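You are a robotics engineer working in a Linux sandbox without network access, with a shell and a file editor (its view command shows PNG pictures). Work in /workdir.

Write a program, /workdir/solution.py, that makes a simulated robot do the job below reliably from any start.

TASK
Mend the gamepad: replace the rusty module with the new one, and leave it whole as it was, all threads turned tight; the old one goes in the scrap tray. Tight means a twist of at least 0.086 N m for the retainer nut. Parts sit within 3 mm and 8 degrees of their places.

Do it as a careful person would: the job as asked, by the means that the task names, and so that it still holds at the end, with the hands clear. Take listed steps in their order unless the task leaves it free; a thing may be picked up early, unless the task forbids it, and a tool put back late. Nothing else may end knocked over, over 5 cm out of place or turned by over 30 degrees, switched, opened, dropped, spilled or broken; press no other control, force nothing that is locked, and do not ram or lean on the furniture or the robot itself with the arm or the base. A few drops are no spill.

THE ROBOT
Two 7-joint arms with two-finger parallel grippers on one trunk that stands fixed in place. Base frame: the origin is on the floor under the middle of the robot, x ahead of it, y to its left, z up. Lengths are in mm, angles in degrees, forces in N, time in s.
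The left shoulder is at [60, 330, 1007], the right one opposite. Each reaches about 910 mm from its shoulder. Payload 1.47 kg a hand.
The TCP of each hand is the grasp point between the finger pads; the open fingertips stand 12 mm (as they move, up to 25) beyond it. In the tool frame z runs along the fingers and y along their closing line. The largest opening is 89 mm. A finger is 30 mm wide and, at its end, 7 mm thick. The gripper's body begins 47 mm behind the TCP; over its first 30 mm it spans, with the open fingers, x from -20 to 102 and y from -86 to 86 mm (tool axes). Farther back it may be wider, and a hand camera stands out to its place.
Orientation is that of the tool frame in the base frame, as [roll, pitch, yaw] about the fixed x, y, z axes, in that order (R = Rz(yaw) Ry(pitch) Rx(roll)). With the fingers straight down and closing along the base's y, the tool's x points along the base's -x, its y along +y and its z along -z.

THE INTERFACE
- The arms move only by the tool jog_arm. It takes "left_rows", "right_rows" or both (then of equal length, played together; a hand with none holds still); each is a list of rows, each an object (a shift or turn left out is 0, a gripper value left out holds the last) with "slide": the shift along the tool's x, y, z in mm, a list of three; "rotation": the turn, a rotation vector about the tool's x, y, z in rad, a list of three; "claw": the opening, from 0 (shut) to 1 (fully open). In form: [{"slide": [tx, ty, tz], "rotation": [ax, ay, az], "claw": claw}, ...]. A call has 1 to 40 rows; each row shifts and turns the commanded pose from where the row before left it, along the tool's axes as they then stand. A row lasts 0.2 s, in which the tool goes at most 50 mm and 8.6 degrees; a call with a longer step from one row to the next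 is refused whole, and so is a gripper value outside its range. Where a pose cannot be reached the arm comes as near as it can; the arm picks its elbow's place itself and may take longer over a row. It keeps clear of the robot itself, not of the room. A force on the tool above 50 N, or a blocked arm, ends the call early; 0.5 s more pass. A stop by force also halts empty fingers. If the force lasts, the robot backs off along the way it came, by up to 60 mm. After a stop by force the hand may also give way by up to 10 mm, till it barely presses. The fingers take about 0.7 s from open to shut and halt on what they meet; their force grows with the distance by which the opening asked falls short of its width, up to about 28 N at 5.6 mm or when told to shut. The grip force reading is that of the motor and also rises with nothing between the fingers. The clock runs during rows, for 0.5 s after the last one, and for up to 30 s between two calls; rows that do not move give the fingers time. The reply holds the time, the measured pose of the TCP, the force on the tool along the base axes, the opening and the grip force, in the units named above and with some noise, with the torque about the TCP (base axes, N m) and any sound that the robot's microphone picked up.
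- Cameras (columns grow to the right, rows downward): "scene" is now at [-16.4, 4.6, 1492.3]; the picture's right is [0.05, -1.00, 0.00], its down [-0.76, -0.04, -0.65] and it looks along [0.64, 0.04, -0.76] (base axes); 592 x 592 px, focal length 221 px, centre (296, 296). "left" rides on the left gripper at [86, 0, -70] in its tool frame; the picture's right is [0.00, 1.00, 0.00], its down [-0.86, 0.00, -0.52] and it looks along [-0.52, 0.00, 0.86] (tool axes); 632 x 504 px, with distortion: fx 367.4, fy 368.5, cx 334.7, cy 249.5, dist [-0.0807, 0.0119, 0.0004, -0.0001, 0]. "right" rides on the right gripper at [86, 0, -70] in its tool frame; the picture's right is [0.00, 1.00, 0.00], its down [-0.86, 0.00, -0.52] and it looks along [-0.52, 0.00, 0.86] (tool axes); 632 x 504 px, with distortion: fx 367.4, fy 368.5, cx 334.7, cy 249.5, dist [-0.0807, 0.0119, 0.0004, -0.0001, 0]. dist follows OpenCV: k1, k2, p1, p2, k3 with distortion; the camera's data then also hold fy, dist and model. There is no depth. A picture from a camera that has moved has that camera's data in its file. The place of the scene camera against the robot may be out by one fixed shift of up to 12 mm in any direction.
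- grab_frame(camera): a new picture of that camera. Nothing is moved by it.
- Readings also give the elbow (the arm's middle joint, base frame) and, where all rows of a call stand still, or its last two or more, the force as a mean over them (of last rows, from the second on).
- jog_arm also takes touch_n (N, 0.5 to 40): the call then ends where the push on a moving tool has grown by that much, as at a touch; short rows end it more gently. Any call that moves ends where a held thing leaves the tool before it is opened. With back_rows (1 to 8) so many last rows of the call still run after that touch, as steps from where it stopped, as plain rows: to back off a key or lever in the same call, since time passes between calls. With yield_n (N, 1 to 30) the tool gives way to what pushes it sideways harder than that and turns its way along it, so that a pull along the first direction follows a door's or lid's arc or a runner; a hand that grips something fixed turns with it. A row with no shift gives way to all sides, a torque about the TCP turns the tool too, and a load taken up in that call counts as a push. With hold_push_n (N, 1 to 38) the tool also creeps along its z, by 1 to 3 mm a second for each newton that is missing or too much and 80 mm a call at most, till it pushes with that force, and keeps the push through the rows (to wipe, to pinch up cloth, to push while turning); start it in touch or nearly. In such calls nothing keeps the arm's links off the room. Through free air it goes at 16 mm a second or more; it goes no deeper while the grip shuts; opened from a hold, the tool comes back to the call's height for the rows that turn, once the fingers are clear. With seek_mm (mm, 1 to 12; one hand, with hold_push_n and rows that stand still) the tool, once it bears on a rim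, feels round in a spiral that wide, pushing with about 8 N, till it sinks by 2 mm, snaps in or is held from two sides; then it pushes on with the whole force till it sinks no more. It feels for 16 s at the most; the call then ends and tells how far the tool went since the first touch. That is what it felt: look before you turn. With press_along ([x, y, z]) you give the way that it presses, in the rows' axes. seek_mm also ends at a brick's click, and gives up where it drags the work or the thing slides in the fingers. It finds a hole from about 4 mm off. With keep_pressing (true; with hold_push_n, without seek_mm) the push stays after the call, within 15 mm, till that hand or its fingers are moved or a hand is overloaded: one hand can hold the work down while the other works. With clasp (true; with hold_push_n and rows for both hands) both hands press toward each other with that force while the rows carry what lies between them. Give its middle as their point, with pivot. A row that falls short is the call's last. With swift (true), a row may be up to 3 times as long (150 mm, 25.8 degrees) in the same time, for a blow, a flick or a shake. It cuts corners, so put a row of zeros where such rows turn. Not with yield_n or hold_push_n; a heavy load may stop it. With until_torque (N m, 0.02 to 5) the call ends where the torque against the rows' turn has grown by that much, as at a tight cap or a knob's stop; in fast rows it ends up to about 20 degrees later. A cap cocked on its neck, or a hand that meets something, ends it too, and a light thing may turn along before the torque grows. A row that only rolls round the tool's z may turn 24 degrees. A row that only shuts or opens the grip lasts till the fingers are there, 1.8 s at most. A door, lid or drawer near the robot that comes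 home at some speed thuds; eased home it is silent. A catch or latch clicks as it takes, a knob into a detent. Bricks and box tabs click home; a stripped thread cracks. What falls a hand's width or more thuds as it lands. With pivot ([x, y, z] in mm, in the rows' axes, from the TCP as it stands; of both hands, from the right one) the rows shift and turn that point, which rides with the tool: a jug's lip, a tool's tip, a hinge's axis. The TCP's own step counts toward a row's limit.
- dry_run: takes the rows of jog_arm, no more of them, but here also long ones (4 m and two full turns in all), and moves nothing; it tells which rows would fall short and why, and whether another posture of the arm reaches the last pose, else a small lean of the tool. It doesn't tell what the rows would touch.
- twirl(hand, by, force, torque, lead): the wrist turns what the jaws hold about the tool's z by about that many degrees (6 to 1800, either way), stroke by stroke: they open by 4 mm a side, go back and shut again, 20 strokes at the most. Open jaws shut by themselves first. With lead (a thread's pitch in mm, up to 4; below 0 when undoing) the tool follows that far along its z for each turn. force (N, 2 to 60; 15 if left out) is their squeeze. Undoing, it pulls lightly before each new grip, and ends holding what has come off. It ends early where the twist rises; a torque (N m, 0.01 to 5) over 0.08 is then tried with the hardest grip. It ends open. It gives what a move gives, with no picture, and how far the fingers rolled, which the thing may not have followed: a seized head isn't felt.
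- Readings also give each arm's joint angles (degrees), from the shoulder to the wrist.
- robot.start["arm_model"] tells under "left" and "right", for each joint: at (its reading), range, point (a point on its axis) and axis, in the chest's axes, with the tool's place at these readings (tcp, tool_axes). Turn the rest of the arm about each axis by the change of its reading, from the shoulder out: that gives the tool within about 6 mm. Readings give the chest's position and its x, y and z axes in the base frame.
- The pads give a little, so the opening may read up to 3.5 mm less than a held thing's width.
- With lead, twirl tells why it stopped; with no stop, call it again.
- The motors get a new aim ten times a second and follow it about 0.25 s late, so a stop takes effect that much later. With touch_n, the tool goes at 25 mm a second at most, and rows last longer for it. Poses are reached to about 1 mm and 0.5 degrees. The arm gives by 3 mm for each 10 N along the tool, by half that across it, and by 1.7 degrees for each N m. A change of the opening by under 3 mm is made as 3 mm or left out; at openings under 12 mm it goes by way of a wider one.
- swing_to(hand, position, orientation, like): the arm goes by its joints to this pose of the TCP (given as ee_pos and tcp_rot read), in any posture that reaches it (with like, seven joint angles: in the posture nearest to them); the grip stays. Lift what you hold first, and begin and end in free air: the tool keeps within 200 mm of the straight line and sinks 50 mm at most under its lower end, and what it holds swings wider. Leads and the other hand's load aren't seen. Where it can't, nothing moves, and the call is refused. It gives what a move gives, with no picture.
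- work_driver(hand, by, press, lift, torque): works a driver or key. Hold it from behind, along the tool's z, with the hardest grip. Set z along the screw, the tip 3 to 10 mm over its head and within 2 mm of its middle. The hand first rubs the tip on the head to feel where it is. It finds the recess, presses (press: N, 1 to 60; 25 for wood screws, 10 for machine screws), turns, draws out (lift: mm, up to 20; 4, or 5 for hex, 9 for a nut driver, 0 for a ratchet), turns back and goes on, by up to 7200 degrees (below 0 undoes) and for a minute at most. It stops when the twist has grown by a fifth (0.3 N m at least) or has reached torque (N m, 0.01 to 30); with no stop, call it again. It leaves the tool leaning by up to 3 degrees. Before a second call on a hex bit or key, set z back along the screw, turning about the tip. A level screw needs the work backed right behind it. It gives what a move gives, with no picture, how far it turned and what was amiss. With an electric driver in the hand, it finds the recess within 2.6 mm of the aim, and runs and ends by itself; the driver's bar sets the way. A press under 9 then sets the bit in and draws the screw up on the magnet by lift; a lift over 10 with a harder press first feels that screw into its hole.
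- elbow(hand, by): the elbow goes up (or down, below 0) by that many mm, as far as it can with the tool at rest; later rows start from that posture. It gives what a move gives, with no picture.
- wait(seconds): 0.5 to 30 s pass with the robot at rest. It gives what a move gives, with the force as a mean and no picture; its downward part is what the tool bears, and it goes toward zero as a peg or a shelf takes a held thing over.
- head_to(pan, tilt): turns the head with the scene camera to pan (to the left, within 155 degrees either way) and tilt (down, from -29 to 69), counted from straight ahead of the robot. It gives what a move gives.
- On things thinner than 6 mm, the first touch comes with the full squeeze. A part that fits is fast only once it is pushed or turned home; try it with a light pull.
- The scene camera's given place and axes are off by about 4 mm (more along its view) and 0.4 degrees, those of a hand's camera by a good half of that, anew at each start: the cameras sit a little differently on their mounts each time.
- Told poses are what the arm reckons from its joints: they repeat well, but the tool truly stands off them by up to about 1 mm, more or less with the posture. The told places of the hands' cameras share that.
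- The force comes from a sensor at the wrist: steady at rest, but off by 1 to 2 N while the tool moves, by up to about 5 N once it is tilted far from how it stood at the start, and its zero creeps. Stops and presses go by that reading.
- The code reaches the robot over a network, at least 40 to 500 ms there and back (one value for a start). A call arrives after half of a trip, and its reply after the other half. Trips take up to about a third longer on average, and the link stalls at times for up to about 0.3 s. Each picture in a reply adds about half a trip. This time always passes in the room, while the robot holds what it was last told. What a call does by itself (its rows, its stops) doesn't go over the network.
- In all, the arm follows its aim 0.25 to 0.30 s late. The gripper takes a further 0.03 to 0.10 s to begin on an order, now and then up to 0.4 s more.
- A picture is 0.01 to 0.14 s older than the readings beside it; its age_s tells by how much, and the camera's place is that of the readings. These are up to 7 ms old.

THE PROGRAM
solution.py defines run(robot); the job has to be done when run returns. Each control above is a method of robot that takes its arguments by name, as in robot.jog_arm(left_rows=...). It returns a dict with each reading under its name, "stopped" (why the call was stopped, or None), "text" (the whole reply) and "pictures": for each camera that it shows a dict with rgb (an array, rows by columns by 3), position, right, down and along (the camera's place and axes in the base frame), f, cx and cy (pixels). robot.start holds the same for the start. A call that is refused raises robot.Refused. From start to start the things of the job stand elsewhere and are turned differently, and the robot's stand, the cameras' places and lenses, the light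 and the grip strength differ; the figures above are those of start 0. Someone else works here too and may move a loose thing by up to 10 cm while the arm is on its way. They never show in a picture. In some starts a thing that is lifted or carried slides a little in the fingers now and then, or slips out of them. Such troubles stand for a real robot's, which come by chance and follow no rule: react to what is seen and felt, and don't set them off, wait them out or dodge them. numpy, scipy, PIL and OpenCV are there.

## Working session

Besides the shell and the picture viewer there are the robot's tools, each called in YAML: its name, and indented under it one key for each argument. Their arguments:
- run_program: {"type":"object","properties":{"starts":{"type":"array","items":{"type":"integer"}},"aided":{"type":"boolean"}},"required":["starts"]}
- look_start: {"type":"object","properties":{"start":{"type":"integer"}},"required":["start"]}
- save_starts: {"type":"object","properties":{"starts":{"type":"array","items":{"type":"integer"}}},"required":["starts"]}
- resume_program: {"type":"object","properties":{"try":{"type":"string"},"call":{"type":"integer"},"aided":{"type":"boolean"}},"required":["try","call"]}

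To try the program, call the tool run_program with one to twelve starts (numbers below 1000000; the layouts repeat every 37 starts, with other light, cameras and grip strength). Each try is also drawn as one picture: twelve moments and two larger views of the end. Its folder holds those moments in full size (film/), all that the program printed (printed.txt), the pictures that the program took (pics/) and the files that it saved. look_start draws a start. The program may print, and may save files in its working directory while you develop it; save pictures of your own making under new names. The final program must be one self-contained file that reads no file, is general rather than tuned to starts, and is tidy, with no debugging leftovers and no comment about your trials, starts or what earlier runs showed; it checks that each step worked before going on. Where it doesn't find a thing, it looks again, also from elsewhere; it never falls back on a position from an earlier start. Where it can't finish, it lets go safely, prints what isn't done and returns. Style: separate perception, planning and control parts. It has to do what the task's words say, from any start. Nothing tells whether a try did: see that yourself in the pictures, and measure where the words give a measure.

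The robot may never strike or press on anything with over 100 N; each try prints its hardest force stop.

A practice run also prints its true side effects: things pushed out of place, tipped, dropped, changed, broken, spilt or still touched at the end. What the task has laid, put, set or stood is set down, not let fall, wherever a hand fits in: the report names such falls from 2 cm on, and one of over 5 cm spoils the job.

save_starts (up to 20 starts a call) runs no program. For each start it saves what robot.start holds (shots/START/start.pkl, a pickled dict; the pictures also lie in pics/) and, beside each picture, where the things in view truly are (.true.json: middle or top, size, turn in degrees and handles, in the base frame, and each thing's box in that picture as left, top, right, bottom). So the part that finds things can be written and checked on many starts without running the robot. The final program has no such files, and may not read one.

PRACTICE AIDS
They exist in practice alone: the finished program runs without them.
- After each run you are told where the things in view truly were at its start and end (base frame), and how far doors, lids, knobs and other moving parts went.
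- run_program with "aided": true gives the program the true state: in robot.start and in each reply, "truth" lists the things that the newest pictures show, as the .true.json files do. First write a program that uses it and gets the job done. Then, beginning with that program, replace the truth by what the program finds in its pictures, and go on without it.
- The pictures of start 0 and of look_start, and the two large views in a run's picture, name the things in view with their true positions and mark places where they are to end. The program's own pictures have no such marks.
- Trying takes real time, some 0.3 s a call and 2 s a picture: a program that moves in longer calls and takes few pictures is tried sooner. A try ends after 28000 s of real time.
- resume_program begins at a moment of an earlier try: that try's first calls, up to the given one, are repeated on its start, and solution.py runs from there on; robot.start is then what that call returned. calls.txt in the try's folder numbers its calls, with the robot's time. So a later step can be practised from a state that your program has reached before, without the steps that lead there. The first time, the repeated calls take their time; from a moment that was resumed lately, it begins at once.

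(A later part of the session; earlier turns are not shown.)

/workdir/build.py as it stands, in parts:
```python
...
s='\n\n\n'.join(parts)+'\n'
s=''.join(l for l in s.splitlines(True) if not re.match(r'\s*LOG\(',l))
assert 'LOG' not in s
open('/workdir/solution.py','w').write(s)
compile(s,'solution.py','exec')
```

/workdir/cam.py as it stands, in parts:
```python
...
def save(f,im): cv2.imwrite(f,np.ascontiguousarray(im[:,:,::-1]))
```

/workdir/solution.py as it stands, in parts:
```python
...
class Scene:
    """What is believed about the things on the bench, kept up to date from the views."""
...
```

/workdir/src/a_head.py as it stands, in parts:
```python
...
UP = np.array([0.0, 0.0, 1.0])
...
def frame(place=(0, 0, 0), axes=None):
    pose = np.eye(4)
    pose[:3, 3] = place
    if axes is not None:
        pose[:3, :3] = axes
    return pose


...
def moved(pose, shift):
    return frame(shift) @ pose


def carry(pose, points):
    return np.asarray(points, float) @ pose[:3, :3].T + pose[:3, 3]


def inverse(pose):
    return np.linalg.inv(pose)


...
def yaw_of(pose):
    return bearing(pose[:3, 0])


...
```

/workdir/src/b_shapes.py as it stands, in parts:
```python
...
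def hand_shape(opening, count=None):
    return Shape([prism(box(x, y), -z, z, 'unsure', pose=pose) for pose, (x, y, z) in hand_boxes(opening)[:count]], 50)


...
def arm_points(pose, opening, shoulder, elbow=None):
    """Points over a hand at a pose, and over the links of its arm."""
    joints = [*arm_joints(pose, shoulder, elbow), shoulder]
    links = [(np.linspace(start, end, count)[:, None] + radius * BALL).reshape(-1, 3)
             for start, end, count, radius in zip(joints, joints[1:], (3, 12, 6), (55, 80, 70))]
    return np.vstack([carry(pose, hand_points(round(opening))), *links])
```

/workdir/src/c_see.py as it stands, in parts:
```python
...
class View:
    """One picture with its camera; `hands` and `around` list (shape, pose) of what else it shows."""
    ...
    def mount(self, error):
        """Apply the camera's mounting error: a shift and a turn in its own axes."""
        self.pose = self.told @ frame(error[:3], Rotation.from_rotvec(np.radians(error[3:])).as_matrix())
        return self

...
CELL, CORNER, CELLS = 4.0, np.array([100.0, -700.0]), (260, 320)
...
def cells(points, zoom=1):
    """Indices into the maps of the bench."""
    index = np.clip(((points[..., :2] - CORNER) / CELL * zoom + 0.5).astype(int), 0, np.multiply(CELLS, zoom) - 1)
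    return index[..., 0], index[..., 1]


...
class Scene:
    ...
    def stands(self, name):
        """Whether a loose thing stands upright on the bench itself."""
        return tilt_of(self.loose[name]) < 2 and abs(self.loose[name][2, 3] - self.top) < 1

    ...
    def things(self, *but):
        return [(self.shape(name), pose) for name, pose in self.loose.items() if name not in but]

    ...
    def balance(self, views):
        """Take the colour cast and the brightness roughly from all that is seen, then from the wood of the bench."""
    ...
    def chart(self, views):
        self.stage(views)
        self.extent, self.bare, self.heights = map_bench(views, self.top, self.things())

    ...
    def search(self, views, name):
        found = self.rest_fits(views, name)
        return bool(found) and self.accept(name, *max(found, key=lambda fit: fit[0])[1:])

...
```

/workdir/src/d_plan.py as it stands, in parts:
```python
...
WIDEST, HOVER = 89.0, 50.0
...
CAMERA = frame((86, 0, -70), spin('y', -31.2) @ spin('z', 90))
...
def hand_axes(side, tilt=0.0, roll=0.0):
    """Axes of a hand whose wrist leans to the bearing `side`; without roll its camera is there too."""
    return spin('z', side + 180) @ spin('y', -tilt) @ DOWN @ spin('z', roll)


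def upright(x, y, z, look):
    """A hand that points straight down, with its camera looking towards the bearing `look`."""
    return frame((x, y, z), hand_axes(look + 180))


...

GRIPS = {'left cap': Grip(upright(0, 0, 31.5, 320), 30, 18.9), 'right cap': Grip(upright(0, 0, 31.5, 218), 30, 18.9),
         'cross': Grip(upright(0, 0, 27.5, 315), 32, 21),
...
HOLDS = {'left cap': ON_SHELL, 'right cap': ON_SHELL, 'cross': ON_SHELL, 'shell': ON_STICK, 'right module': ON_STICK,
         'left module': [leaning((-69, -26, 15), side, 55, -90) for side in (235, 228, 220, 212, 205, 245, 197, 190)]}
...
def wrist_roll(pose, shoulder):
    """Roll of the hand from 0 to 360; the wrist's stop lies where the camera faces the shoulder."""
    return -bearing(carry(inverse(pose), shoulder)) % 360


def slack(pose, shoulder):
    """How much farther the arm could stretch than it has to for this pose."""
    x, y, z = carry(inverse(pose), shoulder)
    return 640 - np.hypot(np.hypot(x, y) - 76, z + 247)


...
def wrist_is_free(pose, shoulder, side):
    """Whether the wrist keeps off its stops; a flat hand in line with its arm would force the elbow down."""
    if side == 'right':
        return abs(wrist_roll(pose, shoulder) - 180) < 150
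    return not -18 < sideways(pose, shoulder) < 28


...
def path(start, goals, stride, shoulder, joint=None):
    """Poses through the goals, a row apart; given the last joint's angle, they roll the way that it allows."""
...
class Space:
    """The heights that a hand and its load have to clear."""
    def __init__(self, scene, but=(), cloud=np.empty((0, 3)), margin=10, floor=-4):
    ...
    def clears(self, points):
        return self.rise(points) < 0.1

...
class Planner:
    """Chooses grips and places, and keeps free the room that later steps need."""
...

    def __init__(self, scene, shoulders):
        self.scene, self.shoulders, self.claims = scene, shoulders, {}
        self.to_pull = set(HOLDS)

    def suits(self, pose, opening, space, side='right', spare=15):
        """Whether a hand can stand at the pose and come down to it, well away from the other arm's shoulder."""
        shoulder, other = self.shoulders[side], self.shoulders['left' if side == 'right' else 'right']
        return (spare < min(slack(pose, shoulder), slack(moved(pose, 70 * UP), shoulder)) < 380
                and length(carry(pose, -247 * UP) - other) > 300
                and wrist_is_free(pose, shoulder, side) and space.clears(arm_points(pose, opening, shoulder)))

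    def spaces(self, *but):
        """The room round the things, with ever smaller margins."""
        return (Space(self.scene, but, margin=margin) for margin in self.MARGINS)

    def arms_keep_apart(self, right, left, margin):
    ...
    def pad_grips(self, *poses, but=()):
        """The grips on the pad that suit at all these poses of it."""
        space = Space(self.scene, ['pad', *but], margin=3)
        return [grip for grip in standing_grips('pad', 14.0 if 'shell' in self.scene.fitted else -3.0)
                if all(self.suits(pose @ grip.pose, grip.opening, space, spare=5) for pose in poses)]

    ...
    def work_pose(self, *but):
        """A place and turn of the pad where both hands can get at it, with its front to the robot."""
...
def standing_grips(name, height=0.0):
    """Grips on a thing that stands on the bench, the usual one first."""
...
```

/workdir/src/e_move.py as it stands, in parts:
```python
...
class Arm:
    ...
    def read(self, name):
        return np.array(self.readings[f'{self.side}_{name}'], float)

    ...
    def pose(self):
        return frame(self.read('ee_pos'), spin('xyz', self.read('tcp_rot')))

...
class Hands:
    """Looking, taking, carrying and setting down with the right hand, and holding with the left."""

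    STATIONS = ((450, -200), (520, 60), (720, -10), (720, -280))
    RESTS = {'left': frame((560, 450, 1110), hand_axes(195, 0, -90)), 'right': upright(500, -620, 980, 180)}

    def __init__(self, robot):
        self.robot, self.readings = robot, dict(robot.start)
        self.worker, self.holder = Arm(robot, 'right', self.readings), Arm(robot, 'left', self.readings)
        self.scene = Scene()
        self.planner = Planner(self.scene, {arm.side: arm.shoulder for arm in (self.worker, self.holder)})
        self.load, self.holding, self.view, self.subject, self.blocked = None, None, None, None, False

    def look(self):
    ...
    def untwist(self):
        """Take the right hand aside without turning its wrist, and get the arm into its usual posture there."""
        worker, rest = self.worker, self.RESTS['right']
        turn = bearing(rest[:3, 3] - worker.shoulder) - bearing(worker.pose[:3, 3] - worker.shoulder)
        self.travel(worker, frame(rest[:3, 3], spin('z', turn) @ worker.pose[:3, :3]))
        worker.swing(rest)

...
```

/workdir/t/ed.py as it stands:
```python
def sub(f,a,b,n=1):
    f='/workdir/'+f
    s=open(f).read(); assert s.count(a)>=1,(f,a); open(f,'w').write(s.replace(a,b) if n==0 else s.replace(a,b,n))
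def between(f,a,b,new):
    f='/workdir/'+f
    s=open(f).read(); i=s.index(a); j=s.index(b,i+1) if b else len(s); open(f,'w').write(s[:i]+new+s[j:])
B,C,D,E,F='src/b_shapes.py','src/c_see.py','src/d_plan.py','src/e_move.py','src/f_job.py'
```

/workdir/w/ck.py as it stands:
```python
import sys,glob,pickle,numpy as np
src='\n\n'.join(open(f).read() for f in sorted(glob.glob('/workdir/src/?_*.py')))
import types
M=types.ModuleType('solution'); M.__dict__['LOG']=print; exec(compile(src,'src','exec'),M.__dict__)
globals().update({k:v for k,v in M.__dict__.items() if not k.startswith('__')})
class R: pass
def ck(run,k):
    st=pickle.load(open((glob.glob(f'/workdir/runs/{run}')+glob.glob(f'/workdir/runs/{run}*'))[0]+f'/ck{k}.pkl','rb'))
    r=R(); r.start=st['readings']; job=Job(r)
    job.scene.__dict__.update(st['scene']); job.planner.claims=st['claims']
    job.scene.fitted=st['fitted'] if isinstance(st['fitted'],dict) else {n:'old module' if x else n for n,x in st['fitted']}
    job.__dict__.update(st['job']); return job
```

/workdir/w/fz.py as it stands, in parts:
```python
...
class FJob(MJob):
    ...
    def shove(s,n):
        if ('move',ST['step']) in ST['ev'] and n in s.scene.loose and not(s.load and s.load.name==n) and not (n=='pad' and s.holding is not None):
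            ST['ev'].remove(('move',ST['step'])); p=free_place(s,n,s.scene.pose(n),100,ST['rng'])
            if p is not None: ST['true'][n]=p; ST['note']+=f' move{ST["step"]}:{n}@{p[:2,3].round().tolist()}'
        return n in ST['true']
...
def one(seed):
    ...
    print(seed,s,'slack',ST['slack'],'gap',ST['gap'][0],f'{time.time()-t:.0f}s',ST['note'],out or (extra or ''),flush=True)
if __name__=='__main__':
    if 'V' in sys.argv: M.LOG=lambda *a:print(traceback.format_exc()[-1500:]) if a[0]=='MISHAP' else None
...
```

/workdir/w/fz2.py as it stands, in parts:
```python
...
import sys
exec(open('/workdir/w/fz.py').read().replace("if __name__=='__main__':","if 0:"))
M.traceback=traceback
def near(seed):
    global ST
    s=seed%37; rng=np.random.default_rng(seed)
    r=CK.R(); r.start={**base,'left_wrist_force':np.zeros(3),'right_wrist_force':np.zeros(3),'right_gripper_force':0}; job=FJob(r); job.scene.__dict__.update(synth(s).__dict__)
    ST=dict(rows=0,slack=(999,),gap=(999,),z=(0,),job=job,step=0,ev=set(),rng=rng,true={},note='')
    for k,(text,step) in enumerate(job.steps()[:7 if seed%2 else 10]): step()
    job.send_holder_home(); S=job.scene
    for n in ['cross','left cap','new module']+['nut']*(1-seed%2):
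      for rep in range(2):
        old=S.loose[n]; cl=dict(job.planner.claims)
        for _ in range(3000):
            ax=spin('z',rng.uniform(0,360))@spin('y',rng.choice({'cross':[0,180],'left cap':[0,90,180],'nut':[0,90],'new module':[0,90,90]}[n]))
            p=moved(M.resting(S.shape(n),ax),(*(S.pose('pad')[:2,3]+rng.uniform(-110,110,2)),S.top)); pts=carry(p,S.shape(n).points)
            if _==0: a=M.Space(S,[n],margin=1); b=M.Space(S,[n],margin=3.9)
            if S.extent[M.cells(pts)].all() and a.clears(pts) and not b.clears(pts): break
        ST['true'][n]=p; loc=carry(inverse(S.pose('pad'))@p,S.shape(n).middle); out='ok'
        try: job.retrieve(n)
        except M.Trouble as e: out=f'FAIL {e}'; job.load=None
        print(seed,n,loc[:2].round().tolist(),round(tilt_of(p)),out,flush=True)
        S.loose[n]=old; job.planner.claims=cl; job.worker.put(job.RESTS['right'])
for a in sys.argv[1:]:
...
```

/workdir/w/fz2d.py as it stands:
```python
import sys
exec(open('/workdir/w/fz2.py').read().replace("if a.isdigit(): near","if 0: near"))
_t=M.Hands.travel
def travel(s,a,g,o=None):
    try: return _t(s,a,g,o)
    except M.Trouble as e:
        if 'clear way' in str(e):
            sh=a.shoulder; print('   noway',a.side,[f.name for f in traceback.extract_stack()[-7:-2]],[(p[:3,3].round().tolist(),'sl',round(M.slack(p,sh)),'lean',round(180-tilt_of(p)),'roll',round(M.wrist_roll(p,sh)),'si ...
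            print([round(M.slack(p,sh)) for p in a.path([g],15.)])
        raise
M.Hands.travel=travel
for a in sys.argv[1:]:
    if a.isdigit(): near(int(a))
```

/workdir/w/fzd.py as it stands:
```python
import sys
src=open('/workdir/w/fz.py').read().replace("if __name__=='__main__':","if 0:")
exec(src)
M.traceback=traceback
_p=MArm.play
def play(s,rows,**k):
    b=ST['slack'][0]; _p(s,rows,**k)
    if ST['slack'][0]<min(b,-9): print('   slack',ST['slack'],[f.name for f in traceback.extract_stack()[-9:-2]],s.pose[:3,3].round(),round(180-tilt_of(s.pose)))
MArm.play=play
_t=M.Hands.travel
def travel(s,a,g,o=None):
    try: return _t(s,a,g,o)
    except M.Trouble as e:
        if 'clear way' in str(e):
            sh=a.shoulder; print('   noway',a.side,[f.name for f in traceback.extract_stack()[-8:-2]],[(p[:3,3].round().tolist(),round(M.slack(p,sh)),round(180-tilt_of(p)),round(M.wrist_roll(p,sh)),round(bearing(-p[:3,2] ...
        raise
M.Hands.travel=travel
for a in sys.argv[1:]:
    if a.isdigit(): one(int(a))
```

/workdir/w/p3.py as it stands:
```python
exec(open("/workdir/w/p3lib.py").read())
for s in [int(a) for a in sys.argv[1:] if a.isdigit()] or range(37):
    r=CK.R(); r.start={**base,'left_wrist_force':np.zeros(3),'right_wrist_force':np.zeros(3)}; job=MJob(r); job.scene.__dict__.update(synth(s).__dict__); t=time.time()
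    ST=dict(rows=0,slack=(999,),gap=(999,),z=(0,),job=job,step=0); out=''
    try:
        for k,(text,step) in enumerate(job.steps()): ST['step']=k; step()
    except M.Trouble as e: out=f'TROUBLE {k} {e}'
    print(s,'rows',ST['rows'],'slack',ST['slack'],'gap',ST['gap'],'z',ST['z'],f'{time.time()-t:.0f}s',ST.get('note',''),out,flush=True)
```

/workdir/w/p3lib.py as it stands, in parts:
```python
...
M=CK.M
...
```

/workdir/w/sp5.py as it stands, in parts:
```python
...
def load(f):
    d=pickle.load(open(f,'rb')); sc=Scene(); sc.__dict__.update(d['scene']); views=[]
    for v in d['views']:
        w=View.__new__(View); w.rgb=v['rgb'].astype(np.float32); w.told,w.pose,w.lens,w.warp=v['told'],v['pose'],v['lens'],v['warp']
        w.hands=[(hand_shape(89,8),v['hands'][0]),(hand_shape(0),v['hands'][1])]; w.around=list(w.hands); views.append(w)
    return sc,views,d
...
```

```bash
cd /workdir && PYTHONPATH=t python3 - <<'EOF'
from ed import *
between(D,'    def __init__(self, scene, shoulders):','    def spaces(self',
'''    def __init__(self, scene, shoulders):
        self.scene, self.shoulders, self.claims = scene, shoulders, {}
        self.to_pull = set(HOLDS)
        self.resting_arm = Space(scene, cloud=arm_points(RESTS['left'], 0, shoulders['left']), margin=25)

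    def suits(self, pose, opening, space, side='right', spare=15):
        """Whether a hand can stand at the pose and come down to it, the right one without reaching under the left arm."""
        shoulder = self.shoulders[side]
        if not (spare < min(slack(pose, shoulder), slack(moved(pose, 70 * UP), shoulder)) < 380
                and wrist_is_free(pose, shoulder, side)):
            return False
        points = arm_points(pose, opening, shoulder)
        return space.clears(points) and (side == 'left' or self.resting_arm.clears(points + HOVER * UP))

''')
sub(E,"""    RESTS = {'left': frame((560, 450, 1110), hand_axes(195, 0, -90)), 'right': upright(500, -620, 980, 180)}
""","")
sub(D,"""GRIPS = {'left cap'""","""RESTS = {'left': frame((560, 450, 1110), hand_axes(195, 0, -90)), 'right': upright(500, -620, 980, 180)}
GRIPS = {'left cap'""")
sub(E,'self.RESTS','RESTS',0); sub(F,'self.RESTS','RESTS',0)
EOF
cd w && sed -i 's/s\.RESTS/M.RESTS/; s/job\.RESTS/M.RESTS/' p3lib.py fz2.py && export OMP_NUM_THREADS=1 OPENBLAS_NUM_THREADS=1 && python3 fz2d.py 11 19 | grep -v ok$; python3 fzd.py 89 | cut -c1-300; seq 0 36 | xargs -P2 -n10 python3 p3.py | sort -n
```

```text
89 15 slack (52, 3, 'right') gap 200 7s  drop6:cross@[605.0, -31.0]/180 move11:pad@[492.0, 61.0] move13:bar@[434.0, -83.0] ['Mishap: the pad has been moved.']
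0 rows 1302 slack (28, 16, 'right') gap (195, 6, 'right') z (980, 19, 'right') 5s  
1 rows 1323 slack (16, 11, 'right') gap (194, 6, 'right') z (980, 19, 'right') 8s  
2 rows 1293 slack (33, 7, 'right') gap (226, 6, 'right') z (980, 19, 'right') 5s  
3 rows 1205 slack (27, 3, 'right') gap (201, 6, 'right') z (980, 19, 'right') 5s  
4 rows 1177 slack (21, 11, 'right') gap (181, 11, 'right') z (980, 19, 'right') 33s  
5 rows 1197 slack (21, 3, 'right') gap (202, 11, 'right') z (980, 19, 'right') 5s  
6 rows 1290 slack (17, 3, 'right') gap (196, 6, 'right') z (980, 19, 'right') 26s  
7 rows 1185 slack (24, 6, 'right') gap (185, 6, 'right') z (980, 19, 'right') 38s  
8 rows 1322 slack (42, 7, 'right') gap (212, 6, 'right') z (980, 19, 'right') 6s  
9 rows 1183 slack (40, 3, 'right') gap (201, 11, 'right') z (980, 19, 'right') 6s  
10 rows 1259 slack (45, 17, 'right') gap (209, 6, 'right') z (980, 19, 'right') 6s  
11 rows 1311 slack (25, 11, 'right') gap (205, 6, 'right') z (980, 19, 'right') 6s  
12 rows 1194 slack (26, 7, 'right') gap (198, 6, 'right') z (980, 19, 'right') 4s  
13 rows 1301 slack (8, 3, 'right') gap (207, 6, 'right') z (980, 19, 'right') 5s  
14 rows 1263 slack (12, 19, 'right') gap (211, 6, 'right') z (980, 19, 'right') 5s  
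15 rows 1214 slack (52, 3, 'right') gap (200, 6, 'right') z (980, 19, 'right') 5s  
16 rows 1286 slack (28, 4, 'right') gap (191, 6, 'right') z (980, 19, 'right') 25s  
17 rows 1291 slack (25, 11, 'right') gap (202, 6, 'right') z (980, 19, 'right') 5s  
18 rows 1290 slack (27, 7, 'right') gap (199, 6, 'right') z (980, 19, 'right') 5s  
19 rows 1321 slack (18, 11, 'right') gap (196, 6, 'right') z (980, 19, 'right') 5s  
20 rows 1251 slack (24, 16, 'right') gap (200, 6, 'right') z (980, 19, 'right') 6s  
21 rows 1181 slack (17, 3, 'right') gap (183, 6, 'right') z (980, 19, 'right') 15s  
22 rows 1210 slack (-4, 3, 'right') gap (200, 6, 'right') z (980, 19, 'right') 4s  
23 rows 1242 slack (30, 16, 'right') gap (219, 6, 'right') z (980, 19, 'right') 5s  
24 rows 1376 slack (23, 16, 'right') gap (181, 6, 'right') z (980, 19, 'right') 16s  
25 rows 1304 slack (31, 15, 'right') gap (221, 6, 'right') z (980, 19, 'right') 5s  
26 rows 1236 slack (33, 5, 'right') gap (178, 6, 'right') z (980, 19, 'right') 27s  
27 rows 1220 slack (26, 7, 'right') gap (199, 6, 'right') z (980, 19, 'right') 8s  
28 rows 1295 slack (35, 16, 'right') gap (204, 6, 'right') z (980, 19, 'right') 5s  
29 rows 1308 slack (33, 3, 'right') gap (198, 6, 'right') z (980, 19, 'right') 5s  
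30 rows 1188 slack (27, 7, 'right') gap (215, 6, 'right') z (980, 19, 'right') 6s  
31 rows 1317 slack (20, 3, 'right') gap (214, 6, 'right') z (980, 19, 'right') 6s  
32 rows 1332 slack (26, 11, 'right') gap (195, 6, 'right') z (980, 19, 'right') 13s  
33 rows 1270 slack (28, 3, 'right') gap (212, 6, 'right') z (980, 19, 'right') 5s  
34 rows 1218 slack (15, 3, 'right') gap (191, 5, 'right') z (980, 19, 'right') 20s  
35 rows 1256 slack (20, 19, 'right') gap (194, 6, 'right') z (980, 19, 'right') 11s  
36 rows 1280 slack (29, 3, 'right') gap (227, 6, 'right') z (980, 19, 'right') 9s  
```

```bash
cd /workdir && PYTHONPATH=t python3 - <<'EOF'
from ed import *
sub(D,"Space(scene, cloud=arm_points(RESTS","Space(Scene(), cloud=arm_points(RESTS")
sub('w/fz.py',"and not (n=='pad' and s.holding is not None)","and n!='pad'")
EOF
python3 build.py; cat build.py | head -20; python3 -m pyflakes solution.py 2>&1 | head; awk '{ if (length($0)>m) m=length($0) } END {print m}' solution.py; cd w; export OMP_NUM_THREADS=1 OPENBLAS_NUM_THREADS=1; (seq 300 520 | xargs -P 2 -n4 python3 fz.py > fz3.txt 2>&1; echo done >> fz3.txt) > /dev/null 2>&1 & sleep 560; wc -l fz3.txt; grep -E "TROUBLE|AWAY|CRASH" fz3.txt | cut -c1-420
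```

```text
import sys,glob,re
parts=[open(f).read().rstrip('\n') for f in sorted(glob.glob('/workdir/src/?_*.py'))]
s='\n\n\n'.join(parts)+'\n'
s=''.join(l for l in s.splitlines(True) if not re.match(r'\s*LOG\(',l))
assert 'LOG' not in s
open('/workdir/solution.py','w').write(s)
compile(s,'solution.py','exec')
python3.13: No module named pyflakes
130
86 fz3.txt
```

```bash
cd /workdir/w; sleep 570; wc -l fz3.txt
```

```text
171 fz3.txt
```

```bash
cd /workdir/w; for i in $(seq 57); do grep -q ^done fz3.txt && break; sleep 10; done; wc -l fz3.txt; grep -E "TROUBLE|AWAY|CRASH|Mishap|slack \(-(1[0-9]|[2-9][0-9])" fz3.txt | cut -c1-420
```

```text
222 fz3.txt
310 14 slack (12, 19, 'right') gap 204 7s  drop2:pad@[594.0, -97.0]/0 move12:new module@[586.0, -305.0] drop19:pad@[636.0, -147.0]/0 ['Mishap: the pad has been moved.']
392 22 slack (-9, 9, 'right') gap 200 61s  drop9:bar@[736.0, -63.0]/0 TROUBLE 9 slipped.|the bar does not stand up.
425 18 slack (31, 16, 'right') gap 197 7s  drop2:pad@[636.0, -80.0]/0 move3:new module@[748.0, -152.0] ['Mishap: the pad has been moved.']
471 27 slack (27, 7, 'right') gap 182 7s  drop2:pad@[458.0, -72.0]/0 drop19:pad@[472.0, -58.0]/0 ['Mishap: the pad has been moved.']
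```

```bash
cd /workdir/w; cat > fzd2.py <<'EOF'
import sys
exec(open('/workdir/w/fz.py').read().replace("if __name__=='__main__':","if 0:"))
M.traceback=traceback
_r=M.Planner.is_ready
def ready(s,n):
    r=_r(s,n); S=s.scene; sp=M.Space(S,[n],margin=5)
    print(n,r,S.pose(n)[:3,3].round(),round(yaw_of(S.pose(n))),S.stands(n),[(s.suits(S.pose(n)@g.pose,g.opening,sp),round(M.slack(S.pose(n)@g.pose,s.shoulders['right'])),round(M.wrist_roll(S.pose(n)@g.pose,s.shoulders['right']))) for g in M.standing_grips(n)][:2],list(s.claims),file=sys.stderr); return r
M.Planner.is_ready=ready
_d=M.Planner.drag
def drag(s,n): r=_d(s,n); print(' drag',r[1].round(),{k:v[:2,3].round().tolist() for k,v in s.scene.loose.items()},file=sys.stderr); return r
M.Planner.drag=drag
one(392)
EOF
python3 fzd2.py 2>&1 | head -14 | cut -c1-330
```

```text
new module False [634.  49. 750.] 120 False [(False, -91, 111), (False, -91, 21)] ['pad', 'bar', 'shell']
new module True [508. -60. 740.] -10 True [(np.True_, 193, 221), (np.True_, 193, 131)] ['pad', 'bar', 'shell']
bar False [736. -63. 740.] 74 True [(False, -11, 127), (False, -11, 307)] ['pad', 'new module']
 drag [ -8. -44.   0.] {'pad': [652.0, -116.0], 'tray': [496.0, 54.0], 'new module': [508.0, -60.0], 'left cap': [660.0, -236.0], 'right cap': [692.0, -276.0], 'cross': [740.0, -300.0], 'shell': [764.0, -180.0], 'nut': [556.0, -36.0], 'bar': [736.0, -63.0]}
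bar False [ 728. -107.  740.] 74 True [(False, 12, 124), (False, 12, 304)] ['pad', 'new module']
 drag [ 4. 25.  0.] {'pad': [652.0, -116.0], 'tray': [496.0, 54.0], 'new module': [508.0, -60.0], 'left cap': [660.0, -236.0], 'right cap': [692.0, -276.0], 'cross': [740.0, -300.0], 'shell': [764.0, -180.0], 'nut': [556.0, -36.0], 'bar': [728.0, -107.0]}
bar False [732. -82. 740.] 74 True [(False, 0, 126), (False, 0, 306)] ['pad', 'new module']
 drag [ -4. -25.   0.] {'pad': [652.0, -116.0], 'tray': [496.0, 54.0], 'new module': [508.0, -60.0], 'left cap': [660.0, -236.0], 'right cap': [692.0, -276.0], 'cross': [740.0, -300.0], 'shell': [764.0, -180.0], 'nut': [556.0, -36.0], 'bar': [732.0, -82.0]}
bar False [ 728. -107.  740.] 74 True [(False, 12, 124), (False, 12, 304)] ['pad', 'new module']
 drag [ 4. 25.  0.] {'pad': [652.0, -116.0], 'tray': [496.0, 54.0], 'new module': [508.0, -60.0], 'left cap': [660.0, -236.0], 'right cap': [692.0, -276.0], 'cross': [740.0, -300.0], 'shell': [764.0, -180.0], 'nut': [556.0, -36.0], 'bar': [728.0, -107.0]}
bar False [732. -82. 740.] 74 True [(False, 0, 126), (False, 0, 306)] ['pad', 'new module']
 drag [ -4. -25.   0.] {'pad': [652.0, -116.0], 'tray': [496.0, 54.0], 'new module': [508.0, -60.0], 'left cap': [660.0, -236.0], 'right cap': [692.0, -276.0], 'cross': [740.0, -300.0], 'shell': [764.0, -180.0], 'nut': [556.0, -36.0], 'bar': [732.0, -82.0]}
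bar False [ 728. -107.  740.] 74 True [(False, 12, 124), (False, 12, 304)] ['pad', 'new module']
 drag [ 4. 25.  0.] {'pad': [652.0, -116.0], 'tray': [496.0, 54.0], 'new module': [508.0, -60.0], 'left cap': [660.0, -236.0], 'right cap': [692.0, -276.0], 'cross': [740.0, -300.0], 'shell': [764.0, -180.0], 'nut': [556.0, -36.0], 'bar': [728.0, -107.0]}
```

```bash
cd /workdir && python3 build.py && cp -r src src_bak_072 && cp solution.py w/cand_072.py && md5sum solution.py && diff w/final_070.py solution.py | grep -c '^[<>]'
```

```text
8e524ca300b266adc3ab05ad3b97a988  solution.py
46
```

run_program:
  starts: [129]

```text
start 129: the program ran to its end; ended at 1062 s after 548 calls; force stops 0; side effects: none; picture: runs/072_start129/film.png
truly, at the start (base frame, mm): gamepad body middle [618.0, -82.0, 766.0], turned -46.0 degrees; module middle [812.0, -82.0, 750.0], turned -16.0 degrees; top shell middle [618.0, -82.0, 770.0], turned -46.0 degrees; direction cross middle [600.0, -23.0, 791.0], turned -46.0 degrees; thumb cap middle [604.0, -55.0, 795.0], turned -46.0 degrees; thumb cap middle [645.0, -98.0, 795.0], turned -46.0 degrees; scrap tray top [514.0, 145.0, 744.0], turned -58.0 degrees; scrap tray middle [514.0, 145.0, 751.0], turned -58.0 degrees; leaflet middle [727.0, 197.0, 873.0], turned -45.0 degrees
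truly, at the end (base frame, mm): gamepad body middle [618.0, -84.0, 766.0], turned -46.0 degrees; top shell middle [618.0, -84.0, 770.0], turned -46.0 degrees; direction cross middle [600.0, -25.0, 791.0], turned -48.0 degrees; thumb cap middle [604.0, -56.0, 795.0], turned -47.0 degrees; thumb cap middle [645.0, -99.0, 795.0], turned -46.0 degrees; rusty module middle [513.0, 145.0, 764.0], turned 32.0 degrees; scrap tray top [514.0, 146.0, 744.0], turned -58.0 degrees; leaflet middle [727.0, 197.0, 873.0], turned -45.0 degrees
The gamepad is mended, and the rusty module lies in the scrap tray.
```

run_program:
  starts: [136,137,138,139,140,141,142,143,144,145,146,147]

```text
start 136: the program ran to its end; ended at 1116 s after 554 calls; force stops 0; side effects: none; picture: runs/073_start136/film.png
truly, at the start (base frame, mm): gamepad body middle [572.0, -214.0, 766.0], turned -47.0 degrees; module middle [601.0, -123.0, 750.0], turned 146.0 degrees; top shell middle [572.0, -214.0, 770.0], turned -47.0 degrees; direction cross middle [555.0, -155.0, 791.0], turned -47.0 degrees; thumb cap middle [558.0, -186.0, 795.0], turned -47.0 degrees; thumb cap middle [600.0, -230.0, 795.0], turned -47.0 degrees; scrap tray top [505.0, 15.0, 744.0], turned -151.0 degrees; scrap tray middle [505.0, 15.0, 751.0], turned -151.0 degrees; leaflet middle [692.0, 91.0, 873.0], turned -45.0 degrees
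truly, at the end (base frame, mm): gamepad body middle [573.0, -215.0, 766.0], turned -46.0 degrees; module middle [559.0, -187.0, 774.0], turned 133.0 degrees; top shell middle [573.0, -215.0, 770.0], turned -46.0 degrees; direction cross middle [555.0, -156.0, 791.0], turned -47.0 degrees; thumb cap middle [559.0, -187.0, 795.0], turned -48.0 degrees; thumb cap middle [600.0, -230.0, 795.0], turned -47.0 degrees; rusty module middle [505.0, 16.0, 764.0], turned 119.0 degrees; scrap tray top [505.0, 16.0, 744.0], turned -151.0 degrees
The gamepad is mended, and the rusty module lies in the scrap tray.

start 137: the program ran to its end; ended at 1218 s after 590 calls; force stops 0; side effects: none; picture: runs/073_start137/film.png
truly, at the start (base frame, mm): gamepad body middle [693.0, 12.0, 766.0], turned 7.0 degrees; module middle [554.0, 15.0, 750.0], turned -136.0 degrees; top shell middle [693.0, 12.0, 770.0], turned 7.0 degrees; direction cross middle [634.0, 33.0, 791.0], turned 7.0 degrees; thumb cap middle [662.0, 17.0, 795.0], turned 7.0 degrees; thumb cap middle [721.0, 24.0, 795.0], turned 7.0 degrees; scrap tray top [432.0, -22.0, 744.0], turned -9.0 degrees; leaflet middle [575.0, 254.0, 873.0], turned 0.0 degrees; scrap tray middle [432.0, -22.0, 751.0], turned -9.0 degrees; pulley sheave middle [545.0, 435.0, 749.0], turned 180.0 degrees; flanged bearing middle [583.0, 520.0, 748.0], turned 180.0 degrees
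truly, at the end (base frame, mm): gamepad body middle [693.0, 12.0, 766.0], turned 7.0 degrees; module middle [662.0, 17.0, 774.0], turned -173.0 degrees; top shell middle [693.0, 12.0, 770.0], turned 7.0 degrees; direction cross middle [635.0, 33.0, 791.0], turned 6.0 degrees; thumb cap middle [662.0, 17.0, 795.0], turned -18.0 degrees; thumb cap middle [721.0, 24.0, 795.0], turned -13.0 degrees; rusty module middle [433.0, -21.0, 764.0], turned -99.0 degrees; scrap tray top [432.0, -22.0, 744.0], turned -9.0 degrees; leaflet middle [575.0, 254.0, 873.0], turned 0.0 degrees; pulley sheave middle [545.0, 435.0, 749.0], turned 180.0 degrees; flanged bearing middle [583.0, 520.0, 748.0], turned 180.0 degrees; flanged bearing middle [645.0, 520.0, 748.0], turned 180.0 degrees; knurled nut middle [570.0, 595.0, 747.0], turned -180.0 degrees; knurled nut middle [640.0, 595.0, 747.0], turned -180.0 degrees; pulley wall plate middle [820.0, 455.0, 776.0], turned 180.0 degrees
Mishap: the load slipped out of the fingers.
The gamepad is mended, and the rusty module lies in the scrap tray.

start 138: the program ran to its end; ended at 81 s after 32 calls; force stops 0; side effects: none; picture: runs/073_start138/film.png
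truly, at the start (base frame, mm): gamepad body middle [681.0, -96.0, 766.0], turned -1.0 degrees; module middle [643.0, 21.0, 750.0], turned 170.0 degrees; top shell middle [681.0, -96.0, 770.0], turned -1.0 degrees; direction cross middle [627.0, -67.0, 791.0], turned -1.0 degrees; thumb cap middle [651.0, -87.0, 795.0], turned -1.0 degrees; thumb cap middle [711.0, -88.0, 795.0], turned -1.0 degrees; scrap tray top [537.0, 59.0, 744.0], turned -61.0 degrees; leaflet middle [575.0, 254.0, 873.0], turned 0.0 degrees; scrap tray middle [537.0, 59.0, 751.0], turned -61.0 degrees; pulley sheave middle [545.0, 435.0, 749.0], turned 180.0 degrees
truly, at the end (base frame, mm): gamepad body middle [681.0, -96.0, 766.0], turned -1.0 degrees; module middle [643.0, 21.0, 750.0], turned 170.0 degrees; top shell middle [681.0, -96.0, 770.0], turned -1.0 degrees; direction cross middle [627.0, -67.0, 791.0], turned -1.0 degrees; thumb cap middle [651.0, -87.0, 795.0], turned -1.0 degrees; thumb cap middle [711.0, -88.0, 795.0], turned -1.0 degrees; scrap tray top [537.0, 59.0, 744.0], turned -61.0 degrees; leaflet middle [575.0, 254.0, 873.0], turned 0.0 degrees; pulley sheave middle [545.0, 435.0, 749.0], turned 180.0 degrees; flanged bearing middle [583.0, 520.0, 748.0], turned 180.0 degrees; flanged bearing middle [645.0, 520.0, 748.0], turned 180.0 degrees; knurled nut middle [570.0, 595.0, 747.0], turned -180.0 degrees; knurled nut middle [640.0, 595.0, 747.0], turned -180.0 degrees; pulley wall plate middle [820.0, 455.0, 776.0], turned 180.0 degrees
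Mishap: there is no room to work on the pad.
Mishap: there is no room to work on the pad.
Mishap: there is no room to work on the pad.
Mishap: there is no room to work on the pad.
Mishap: there is no room to work on the pad.
Mishap: there is no room to work on the pad.
Giving up: it went wrong again and again. Not done: put the pad to hand; stand the new module up; take off the left cap; take off the right cap; take off the cross; take off the shell; unscrew the nut; lift off the bar; find the rusty module; scrap the rusty module; fit the new module; lay the bar on; screw the nut on; fit the shell; fit the cross; fit the right cap; fit the left cap; put the pad back.

start 139: the program ran to its end; ended at 1091 s after 554 calls; force stops 0; side effects: none; picture: runs/073_start139/film.png
truly, at the start (base frame, mm): gamepad body middle [563.0, -122.0, 766.0], turned -37.0 degrees; module middle [543.0, 59.0, 750.0], turned -61.0 degrees; top shell middle [563.0, -122.0, 770.0], turned -37.0 degrees; direction cross middle [536.0, -67.0, 791.0], turned -37.0 degrees; thumb cap middle [545.0, -97.0, 795.0], turned -37.0 degrees; thumb cap middle [593.0, -133.0, 795.0], turned -37.0 degrees; scrap tray top [473.0, 132.0, 744.0], turned -40.0 degrees; scrap tray middle [473.0, 132.0, 751.0], turned -40.0 degrees; leaflet middle [727.0, 197.0, 873.0], turned -45.0 degrees
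truly, at the end (base frame, mm): gamepad body middle [563.0, -123.0, 766.0], turned -37.0 degrees; module middle [544.0, -98.0, 774.0], turned 143.0 degrees; top shell middle [563.0, -123.0, 770.0], turned -37.0 degrees; direction cross middle [535.0, -67.0, 791.0], turned -37.0 degrees; thumb cap middle [544.0, -98.0, 795.0], turned -40.0 degrees; thumb cap middle [592.0, -133.0, 795.0], turned -37.0 degrees; rusty module middle [472.0, 132.0, 764.0], turned 50.0 degrees; scrap tray top [473.0, 132.0, 744.0], turned -40.0 degrees; leaflet middle [727.0, 197.0, 873.0], turned -45.0 degrees
The gamepad is mended, and the rusty module lies in the scrap tray.

start 140: the program ran to its end; ended at 1030 s after 555 calls; force stops 0; side effects: none; picture: runs/073_start140/film.png
truly, at the start (base frame, mm): gamepad body middle [602.0, -3.0, 766.0], turned -82.0 degrees; module middle [729.0, -202.0, 750.0], turned -32.0 degrees; top shell middle [602.0, -3.0, 770.0], turned -82.0 degrees; direction cross middle [622.0, 55.0, 791.0], turned -82.0 degrees; thumb cap middle [606.0, 28.0, 795.0], turned -82.0 degrees; thumb cap middle [614.0, -31.0, 795.0], turned -82.0 degrees; scrap tray top [489.0, 165.0, 744.0], turned -49.0 degrees; scrap tray middle [489.0, 165.0, 751.0], turned -49.0 degrees; leaflet middle [727.0, 197.0, 873.0], turned -45.0 degrees
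truly, at the end (base frame, mm): gamepad body middle [602.0, -3.0, 766.0], turned -83.0 degrees; module middle [607.0, 27.0, 774.0], turned 98.0 degrees; top shell middle [602.0, -3.0, 770.0], turned -83.0 degrees; direction cross middle [622.0, 55.0, 791.0], turned -83.0 degrees; thumb cap middle [607.0, 27.0, 795.0], turned -84.0 degrees; thumb cap middle [614.0, -32.0, 795.0], turned -82.0 degrees; rusty module middle [489.0, 165.0, 764.0], turned 41.0 degrees; scrap tray top [489.0, 166.0, 744.0], turned -49.0 degrees; leaflet middle [727.0, 197.0, 873.0], turned -45.0 degrees
The gamepad is mended, and the rusty module lies in the scrap tray.

start 141: the program ran to its end; ended at 1068 s after 561 calls; force stops 0; side effects: none; picture: runs/073_start141/film.png
truly, at the start (base frame, mm): gamepad body middle [659.0, -173.0, 766.0], turned -2.0 degrees; module middle [638.0, -22.0, 750.0], turned -126.0 degrees; top shell middle [659.0, -173.0, 770.0], turned -2.0 degrees; direction cross middle [605.0, -144.0, 791.0], turned -2.0 degrees; thumb cap middle [630.0, -163.0, 795.0], turned -2.0 degrees; thumb cap middle [690.0, -165.0, 795.0], turned -2.0 degrees; scrap tray top [529.0, 33.0, 744.0], turned -58.0 degrees; scrap tray middle [529.0, 33.0, 751.0], turned -58.0 degrees; leaflet middle [692.0, 162.0, 873.0], turned -45.0 degrees
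truly, at the end (base frame, mm): gamepad body middle [659.0, -174.0, 766.0], turned -2.0 degrees; module middle [630.0, -163.0, 774.0], turned -93.0 degrees; top shell middle [659.0, -174.0, 770.0], turned -2.0 degrees; direction cross middle [606.0, -144.0, 791.0], turned -2.0 degrees; thumb cap middle [630.0, -164.0, 795.0], turned -7.0 degrees; thumb cap middle [690.0, -166.0, 795.0], turned 1.0 degrees; rusty module middle [529.0, 32.0, 764.0], turned 32.0 degrees; scrap tray top [529.0, 33.0, 744.0], turned -58.0 degrees; leaflet middle [692.0, 162.0, 873.0], turned -45.0 degrees
Mishap: the load slipped out of the fingers.
The gamepad is mended, and the rusty module lies in the scrap tray.

start 142: the program ran to its end; ended at 988 s after 549 calls; force stops 0; side effects: none; picture: runs/073_start142/film.png
truly, at the start (base frame, mm): gamepad body middle [648.0, -168.0, 766.0], turned 8.0 degrees; module middle [841.0, -353.0, 750.0], turned 21.0 degrees; top shell middle [648.0, -168.0, 770.0], turned 8.0 degrees; direction cross middle [590.0, -148.0, 791.0], turned 8.0 degrees; thumb cap middle [617.0, -164.0, 795.0], turned 8.0 degrees; thumb cap middle [676.0, -156.0, 795.0], turned 8.0 degrees; scrap tray top [510.0, -4.0, 744.0], turned -74.0 degrees; scrap tray middle [510.0, -4.0, 751.0], turned -74.0 degrees; leaflet middle [763.0, 91.0, 873.0], turned -45.0 degrees
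truly, at the end (base frame, mm): gamepad body middle [648.0, -168.0, 766.0], turned 8.0 degrees; module middle [617.0, -163.0, 774.0], turned -173.0 degrees; top shell middle [648.0, -168.0, 770.0], turned 8.0 degrees; direction cross middle [589.0, -148.0, 791.0], turned 7.0 degrees; thumb cap middle [617.0, -163.0, 795.0], turned 6.0 degrees; thumb cap middle [676.0, -155.0, 795.0], turned 8.0 degrees; rusty module middle [510.0, -3.0, 764.0], turned 16.0 degrees; scrap tray top [510.0, -3.0, 744.0], turned -74.0 degrees
The gamepad is mended, and the rusty module lies in the scrap tray.

start 143: the program ran to its end; ended at 1041 s after 563 calls; force stops 0; side effects: none; picture: runs/073_start143/film.png
truly, at the start (base frame, mm): gamepad body middle [633.0, 14.0, 766.0], turned -78.0 degrees; module middle [805.0, -86.0, 750.0], turned 60.0 degrees; top shell middle [633.0, 14.0, 770.0], turned -78.0 degrees; direction cross middle [648.0, 74.0, 791.0], turned -78.0 degrees; thumb cap middle [635.0, 45.0, 795.0], turned -78.0 degrees; thumb cap middle [648.0, -13.0, 795.0], turned -78.0 degrees; scrap tray top [524.0, 164.0, 744.0], turned -35.0 degrees; scrap tray middle [524.0, 164.0, 751.0], turned -35.0 degrees; leaflet middle [763.0, 233.0, 873.0], turned -45.0 degrees
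truly, at the end (base frame, mm): gamepad body middle [633.0, 14.0, 766.0], turned -78.0 degrees; top shell middle [633.0, 14.0, 770.0], turned -78.0 degrees; direction cross middle [648.0, 74.0, 791.0], turned -78.0 degrees; thumb cap middle [635.0, 45.0, 795.0], turned -81.0 degrees; thumb cap middle [648.0, -13.0, 795.0], turned -77.0 degrees; rusty module middle [524.0, 165.0, 764.0], turned 55.0 degrees; scrap tray top [524.0, 164.0, 744.0], turned -35.0 degrees; leaflet middle [763.0, 233.0, 873.0], turned -45.0 degrees
The gamepad is mended, and the rusty module lies in the scrap tray.

start 144: the program ran to its end; ended at 1072 s after 574 calls; force stops 0; side effects: none; picture: runs/073_start144/film.png
truly, at the start (base frame, mm): gamepad body middle [635.0, -121.0, 766.0], turned -79.0 degrees; module middle [702.0, 12.0, 750.0], turned -33.0 degrees; top shell middle [635.0, -121.0, 770.0], turned -79.0 degrees; direction cross middle [652.0, -61.0, 791.0], turned -79.0 degrees; thumb cap middle [638.0, -90.0, 795.0], turned -79.0 degrees; thumb cap middle [650.0, -148.0, 795.0], turned -79.0 degrees; scrap tray top [530.0, 36.0, 744.0], turned 115.0 degrees; scrap tray middle [530.0, 36.0, 751.0], turned 115.0 degrees; leaflet middle [727.0, 197.0, 873.0], turned -45.0 degrees
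truly, at the end (base frame, mm): gamepad body middle [635.0, -120.0, 766.0], turned -79.0 degrees; module middle [638.0, -89.0, 774.0], turned 102.0 degrees; top shell middle [635.0, -120.0, 770.0], turned -79.0 degrees; direction cross middle [652.0, -61.0, 791.0], turned -79.0 degrees; thumb cap middle [638.0, -89.0, 795.0], turned -77.0 degrees; thumb cap middle [650.0, -148.0, 795.0], turned -135.0 degrees; rusty module middle [531.0, 36.0, 764.0], turned 25.0 degrees; scrap tray top [531.0, 36.0, 744.0], turned 115.0 degrees; leaflet middle [727.0, 197.0, 873.0], turned -45.0 degrees
Mishap: the fingers missed the nut.
The gamepad is mended, and the rusty module lies in the scrap tray.

start 145: the program ran to its end; ended at 1117 s after 527 calls; force stops 0; side effects: none; picture: runs/073_start145/film.png
truly, at the start (base frame, mm): gamepad body middle [545.0, -138.0, 766.0], turned 2.0 degrees; module middle [709.0, -53.0, 750.0], turned -76.0 degrees; top shell middle [545.0, -138.0, 770.0], turned 2.0 degrees; direction cross middle [489.0, -112.0, 791.0], turned 2.0 degrees; thumb cap middle [515.0, -130.0, 795.0], turned 2.0 degrees; thumb cap middle [575.0, -128.0, 795.0], turned 2.0 degrees; scrap tray top [333.0, -101.0, 744.0], turned -29.0 degrees; leaflet middle [425.0, 104.0, 873.0], turned 0.0 degrees; scrap tray middle [333.0, -101.0, 751.0], turned -29.0 degrees; pulley sheave middle [490.0, 285.0, 749.0], turned 180.0 degrees; pulley sheave middle [395.0, 285.0, 749.0], turned 180.0 degrees; flanged bearing middle [433.0, 370.0, 748.0], turned 180.0 degrees; flanged bearing middle [495.0, 370.0, 748.0], turned 180.0 degrees; pulley wall plate middle [670.0, 305.0, 776.0], turned 180.0 degrees; leaflet middle [860.0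, 106.0, 873.0], turned 180.0 degrees
truly, at the end (base frame, mm): gamepad body middle [545.0, -138.0, 766.0], turned 2.0 degrees; module middle [515.0, -130.0, 774.0], turned -178.0 degrees; top shell middle [545.0, -138.0, 770.0], turned 2.0 degrees; direction cross middle [489.0, -112.0, 791.0], turned -179.0 degrees; thumb cap middle [515.0, -130.0, 795.0], turned 0.0 degrees; thumb cap middle [575.0, -128.0, 795.0], turned 5.0 degrees; rusty module middle [333.0, -101.0, 764.0], turned 61.0 degrees; scrap tray top [333.0, -100.0, 744.0], turned -29.0 degrees; knurled nut middle [490.0, 445.0, 747.0], turned -180.0 degrees; cover plate middle [670.0, 440.0, 754.0], turned 180.0 degrees; flanged bearing middle [495.0, 370.0, 748.0], turned 180.0 degrees; cover rest middle [670.0, 440.0, 746.0], turned 180.0 degrees; knurled nut middle [420.0, 445.0, 747.0], turned -180.0 degrees; flanged bearing middle [433.0, 370.0, 748.0], turned 180.0 degrees; pulley sheave middle [490.0, 285.0, 749.0], turned 180.0 degrees; pulley wall plate middle [670.0, 305.0, 776.0], turned 180.0 degrees
The gamepad is mended, and the rusty module lies in the scrap tray.

start 146: the program ran to its end; ended at 1032 s after 575 calls; force stops 0; side effects: none; picture: runs/073_start146/film.png
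truly, at the start (base frame, mm): gamepad body middle [706.0, -159.0, 766.0], turned -76.0 degrees; module middle [874.0, -193.0, 750.0], turned 12.0 degrees; top shell middle [706.0, -159.0, 770.0], turned -76.0 degrees; direction cross middle [720.0, -99.0, 791.0], turned -76.0 degrees; thumb cap middle [708.0, -128.0, 795.0], turned -76.0 degrees; thumb cap middle [722.0, -186.0, 795.0], turned -76.0 degrees; scrap tray top [606.0, 112.0, 744.0], turned -71.0 degrees; scrap tray middle [606.0, 112.0, 751.0], turned -71.0 degrees; leaflet middle [833.0, 162.0, 873.0], turned -45.0 degrees
truly, at the end (base frame, mm): gamepad body middle [706.0, -159.0, 766.0], turned -75.0 degrees; top shell middle [706.0, -159.0, 770.0], turned -75.0 degrees; direction cross middle [719.0, -99.0, 791.0], turned -77.0 degrees; thumb cap middle [707.0, -128.0, 795.0], turned -76.0 degrees; thumb cap middle [722.0, -186.0, 795.0], turned -75.0 degrees; rusty module middle [605.0, 111.0, 764.0], turned 18.0 degrees; scrap tray top [607.0, 112.0, 744.0], turned -71.0 degrees
The gamepad is mended, and the rusty module lies in the scrap tray.

start 147: the program ran to its end; ended at 979 s after 553 calls; force stops 0; side effects: none; picture: runs/073_start147/film.png
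truly, at the start (base frame, mm): gamepad body middle [649.0, -238.0, 766.0], turned -53.0 degrees; module middle [822.0, -354.0, 750.0], turned 84.0 degrees; top shell middle [649.0, -238.0, 770.0], turned -53.0 degrees; direction cross middle [639.0, -177.0, 791.0], turned -53.0 degrees; thumb cap middle [638.0, -209.0, 795.0], turned -53.0 degrees; thumb cap middle [674.0, -257.0, 795.0], turned -53.0 degrees; scrap tray top [578.0, -48.0, 744.0], turned -63.0 degrees; scrap tray middle [578.0, -48.0, 751.0], turned -63.0 degrees; leaflet middle [727.0, 56.0, 873.0], turned -45.0 degrees
truly, at the end (base frame, mm): gamepad body middle [649.0, -238.0, 766.0], turned -54.0 degrees; module middle [638.0, -209.0, 774.0], turned 127.0 degrees; top shell middle [649.0, -238.0, 770.0], turned -54.0 degrees; direction cross middle [638.0, -177.0, 791.0], turned -54.0 degrees; thumb cap middle [638.0, -209.0, 795.0], turned -55.0 degrees; thumb cap middle [674.0, -257.0, 795.0], turned -53.0 degrees; rusty module middle [578.0, -49.0, 764.0], turned 27.0 degrees; scrap tray top [578.0, -48.0, 744.0], turned -63.0 degrees
The gamepad is mended, and the rusty module lies in the scrap tray.
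```

```bash
cd /workdir && cat > w/rs.py <<'EOF'
"""rebuild the survey of a run from its pictures"""
import sys,glob,json,pickle,time
sys.path.insert(0,'/workdir/w')
import ck as CK
M=CK.M; globals().update({k:v for k,v in M.__dict__.items() if not k.startswith('__')}); M.LOG=lambda *a:None
from PIL import Image
SH={'left':np.array([60,330,1007.]),'right':np.array([60,-330,1007.])}
def view_of(f,S):
    j=json.load(open(f[:-4]+'.json')); j['rgb']=np.array(Image.open(f).convert('RGB'))
    v=M.View(j,[],S.gain); tool=v.told@inverse(CAMERA); v.hands=[(hand_shape(89,8),tool),(hand_shape(0),M.RESTS['left'])]; v.around=list(v.hands); return v.mount(S.mount)
def survey(run,gauge=True):
    fs=sorted(glob.glob(f'/workdir/runs/{run}/pics/*right.png'))[1:]; S=M.Scene(); views=[view_of(f,S) for f in fs[:4]]
    S.balance(views); S.chart(views)
    for n in ('pad','tray','new module'):
        if not S.search(views,n): print(run,'not found',n)
    S.chart(views)
    return S,views
def draw(S,f=None):
    im=np.zeros(CELLS+(3,),np.uint8); im[S.extent]=(90,60,60); im[S.bare]=(170,130,90); im[S.heights>0]=np.clip(S.heights[S.heights>0],40,255)[:,None]*(0.6,0.6,1)
    for sh,p in S.things(): im[cells(carry(p,sh.points))]=(0,255,0)
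    im=Image.fromarray(im[::-1,::-1])
    if f: im.resize((im.width*2,im.height*2),0).save(f)
    return im
if __name__=='__main__':
    ims=[]
    for run in sys.argv[1:]:
        S,views=survey(run); print({n:(p[:3,3].round().tolist(),round(yaw_of(p))) for n,p in S.loose.items()}); ims.append((draw(S),views))
        P=M.Planner(S,SH); t=time.time()
        try: p=P.work_pose('new module'); print(p[:3,3],yaw_of(p),time.time()-t)
        except M.Trouble as e: print(e,time.time()-t)
        print('grips now',[g.pose[:3,2].round(1).tolist() for g in P.pad_grips(S.pose('pad'),but=['new module'])])
    out=Image.new('RGB',(320+4*240,260*len(ims)))
    for k,(im,views) in enumerate(ims):
        out.paste(im,(0,260*k))
        for n,v in enumerate(views): out.paste(Image.fromarray(v.rgb.clip(0,255).astype(np.uint8)).resize((240,191)),(320+240*n,260*k))
    out.save('/workdir/v/rs.png')
EOF
python3 w/rs.py 073_start138 063_start101; grep -A3 "===== 2" runs/063_start101/log.txt | cut -c1-200
```

```text
{'pad': ([682.0, -96.0, 740.0], -1), 'tray': ([539.0, 60.0, 740.0], 119), 'new module': ([663.0, 13.0, 750.0], 169)}
there is no room to work on the pad 3.0969181060791016
grips now [[0.5, -0.0, -0.9], [0.0, 0.0, -1.0]]
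{'pad': ([685.0, -100.0, 740.0], -1), 'tray': ([542.0, 56.0, 740.0], 119), 'new module': ([665.0, 11.0, 750.0], 170)}
[460. -52. 740.] -78.3205298150801 0.5353381633758545
grips now [[0.5, -0.0, -0.9], [0.0, 0.0, -1.0]]
===== 2 put the pad to hand call 25
26 visit>travel>go>order R t 52.2 [681.2, -77.7, 830.8] F [0.1, 0.0, -0.2] Mz 0.0 w 72.2  q [20, 48, 3, 68, -2, 63, 24] el 1163
27 pick>reach_for>locate>look PIC
    see pad [680.8 -96.7 738.9] -1.1 share 0.98 [0.1 0.2 0. ]
--
===== 20 end call 530
```

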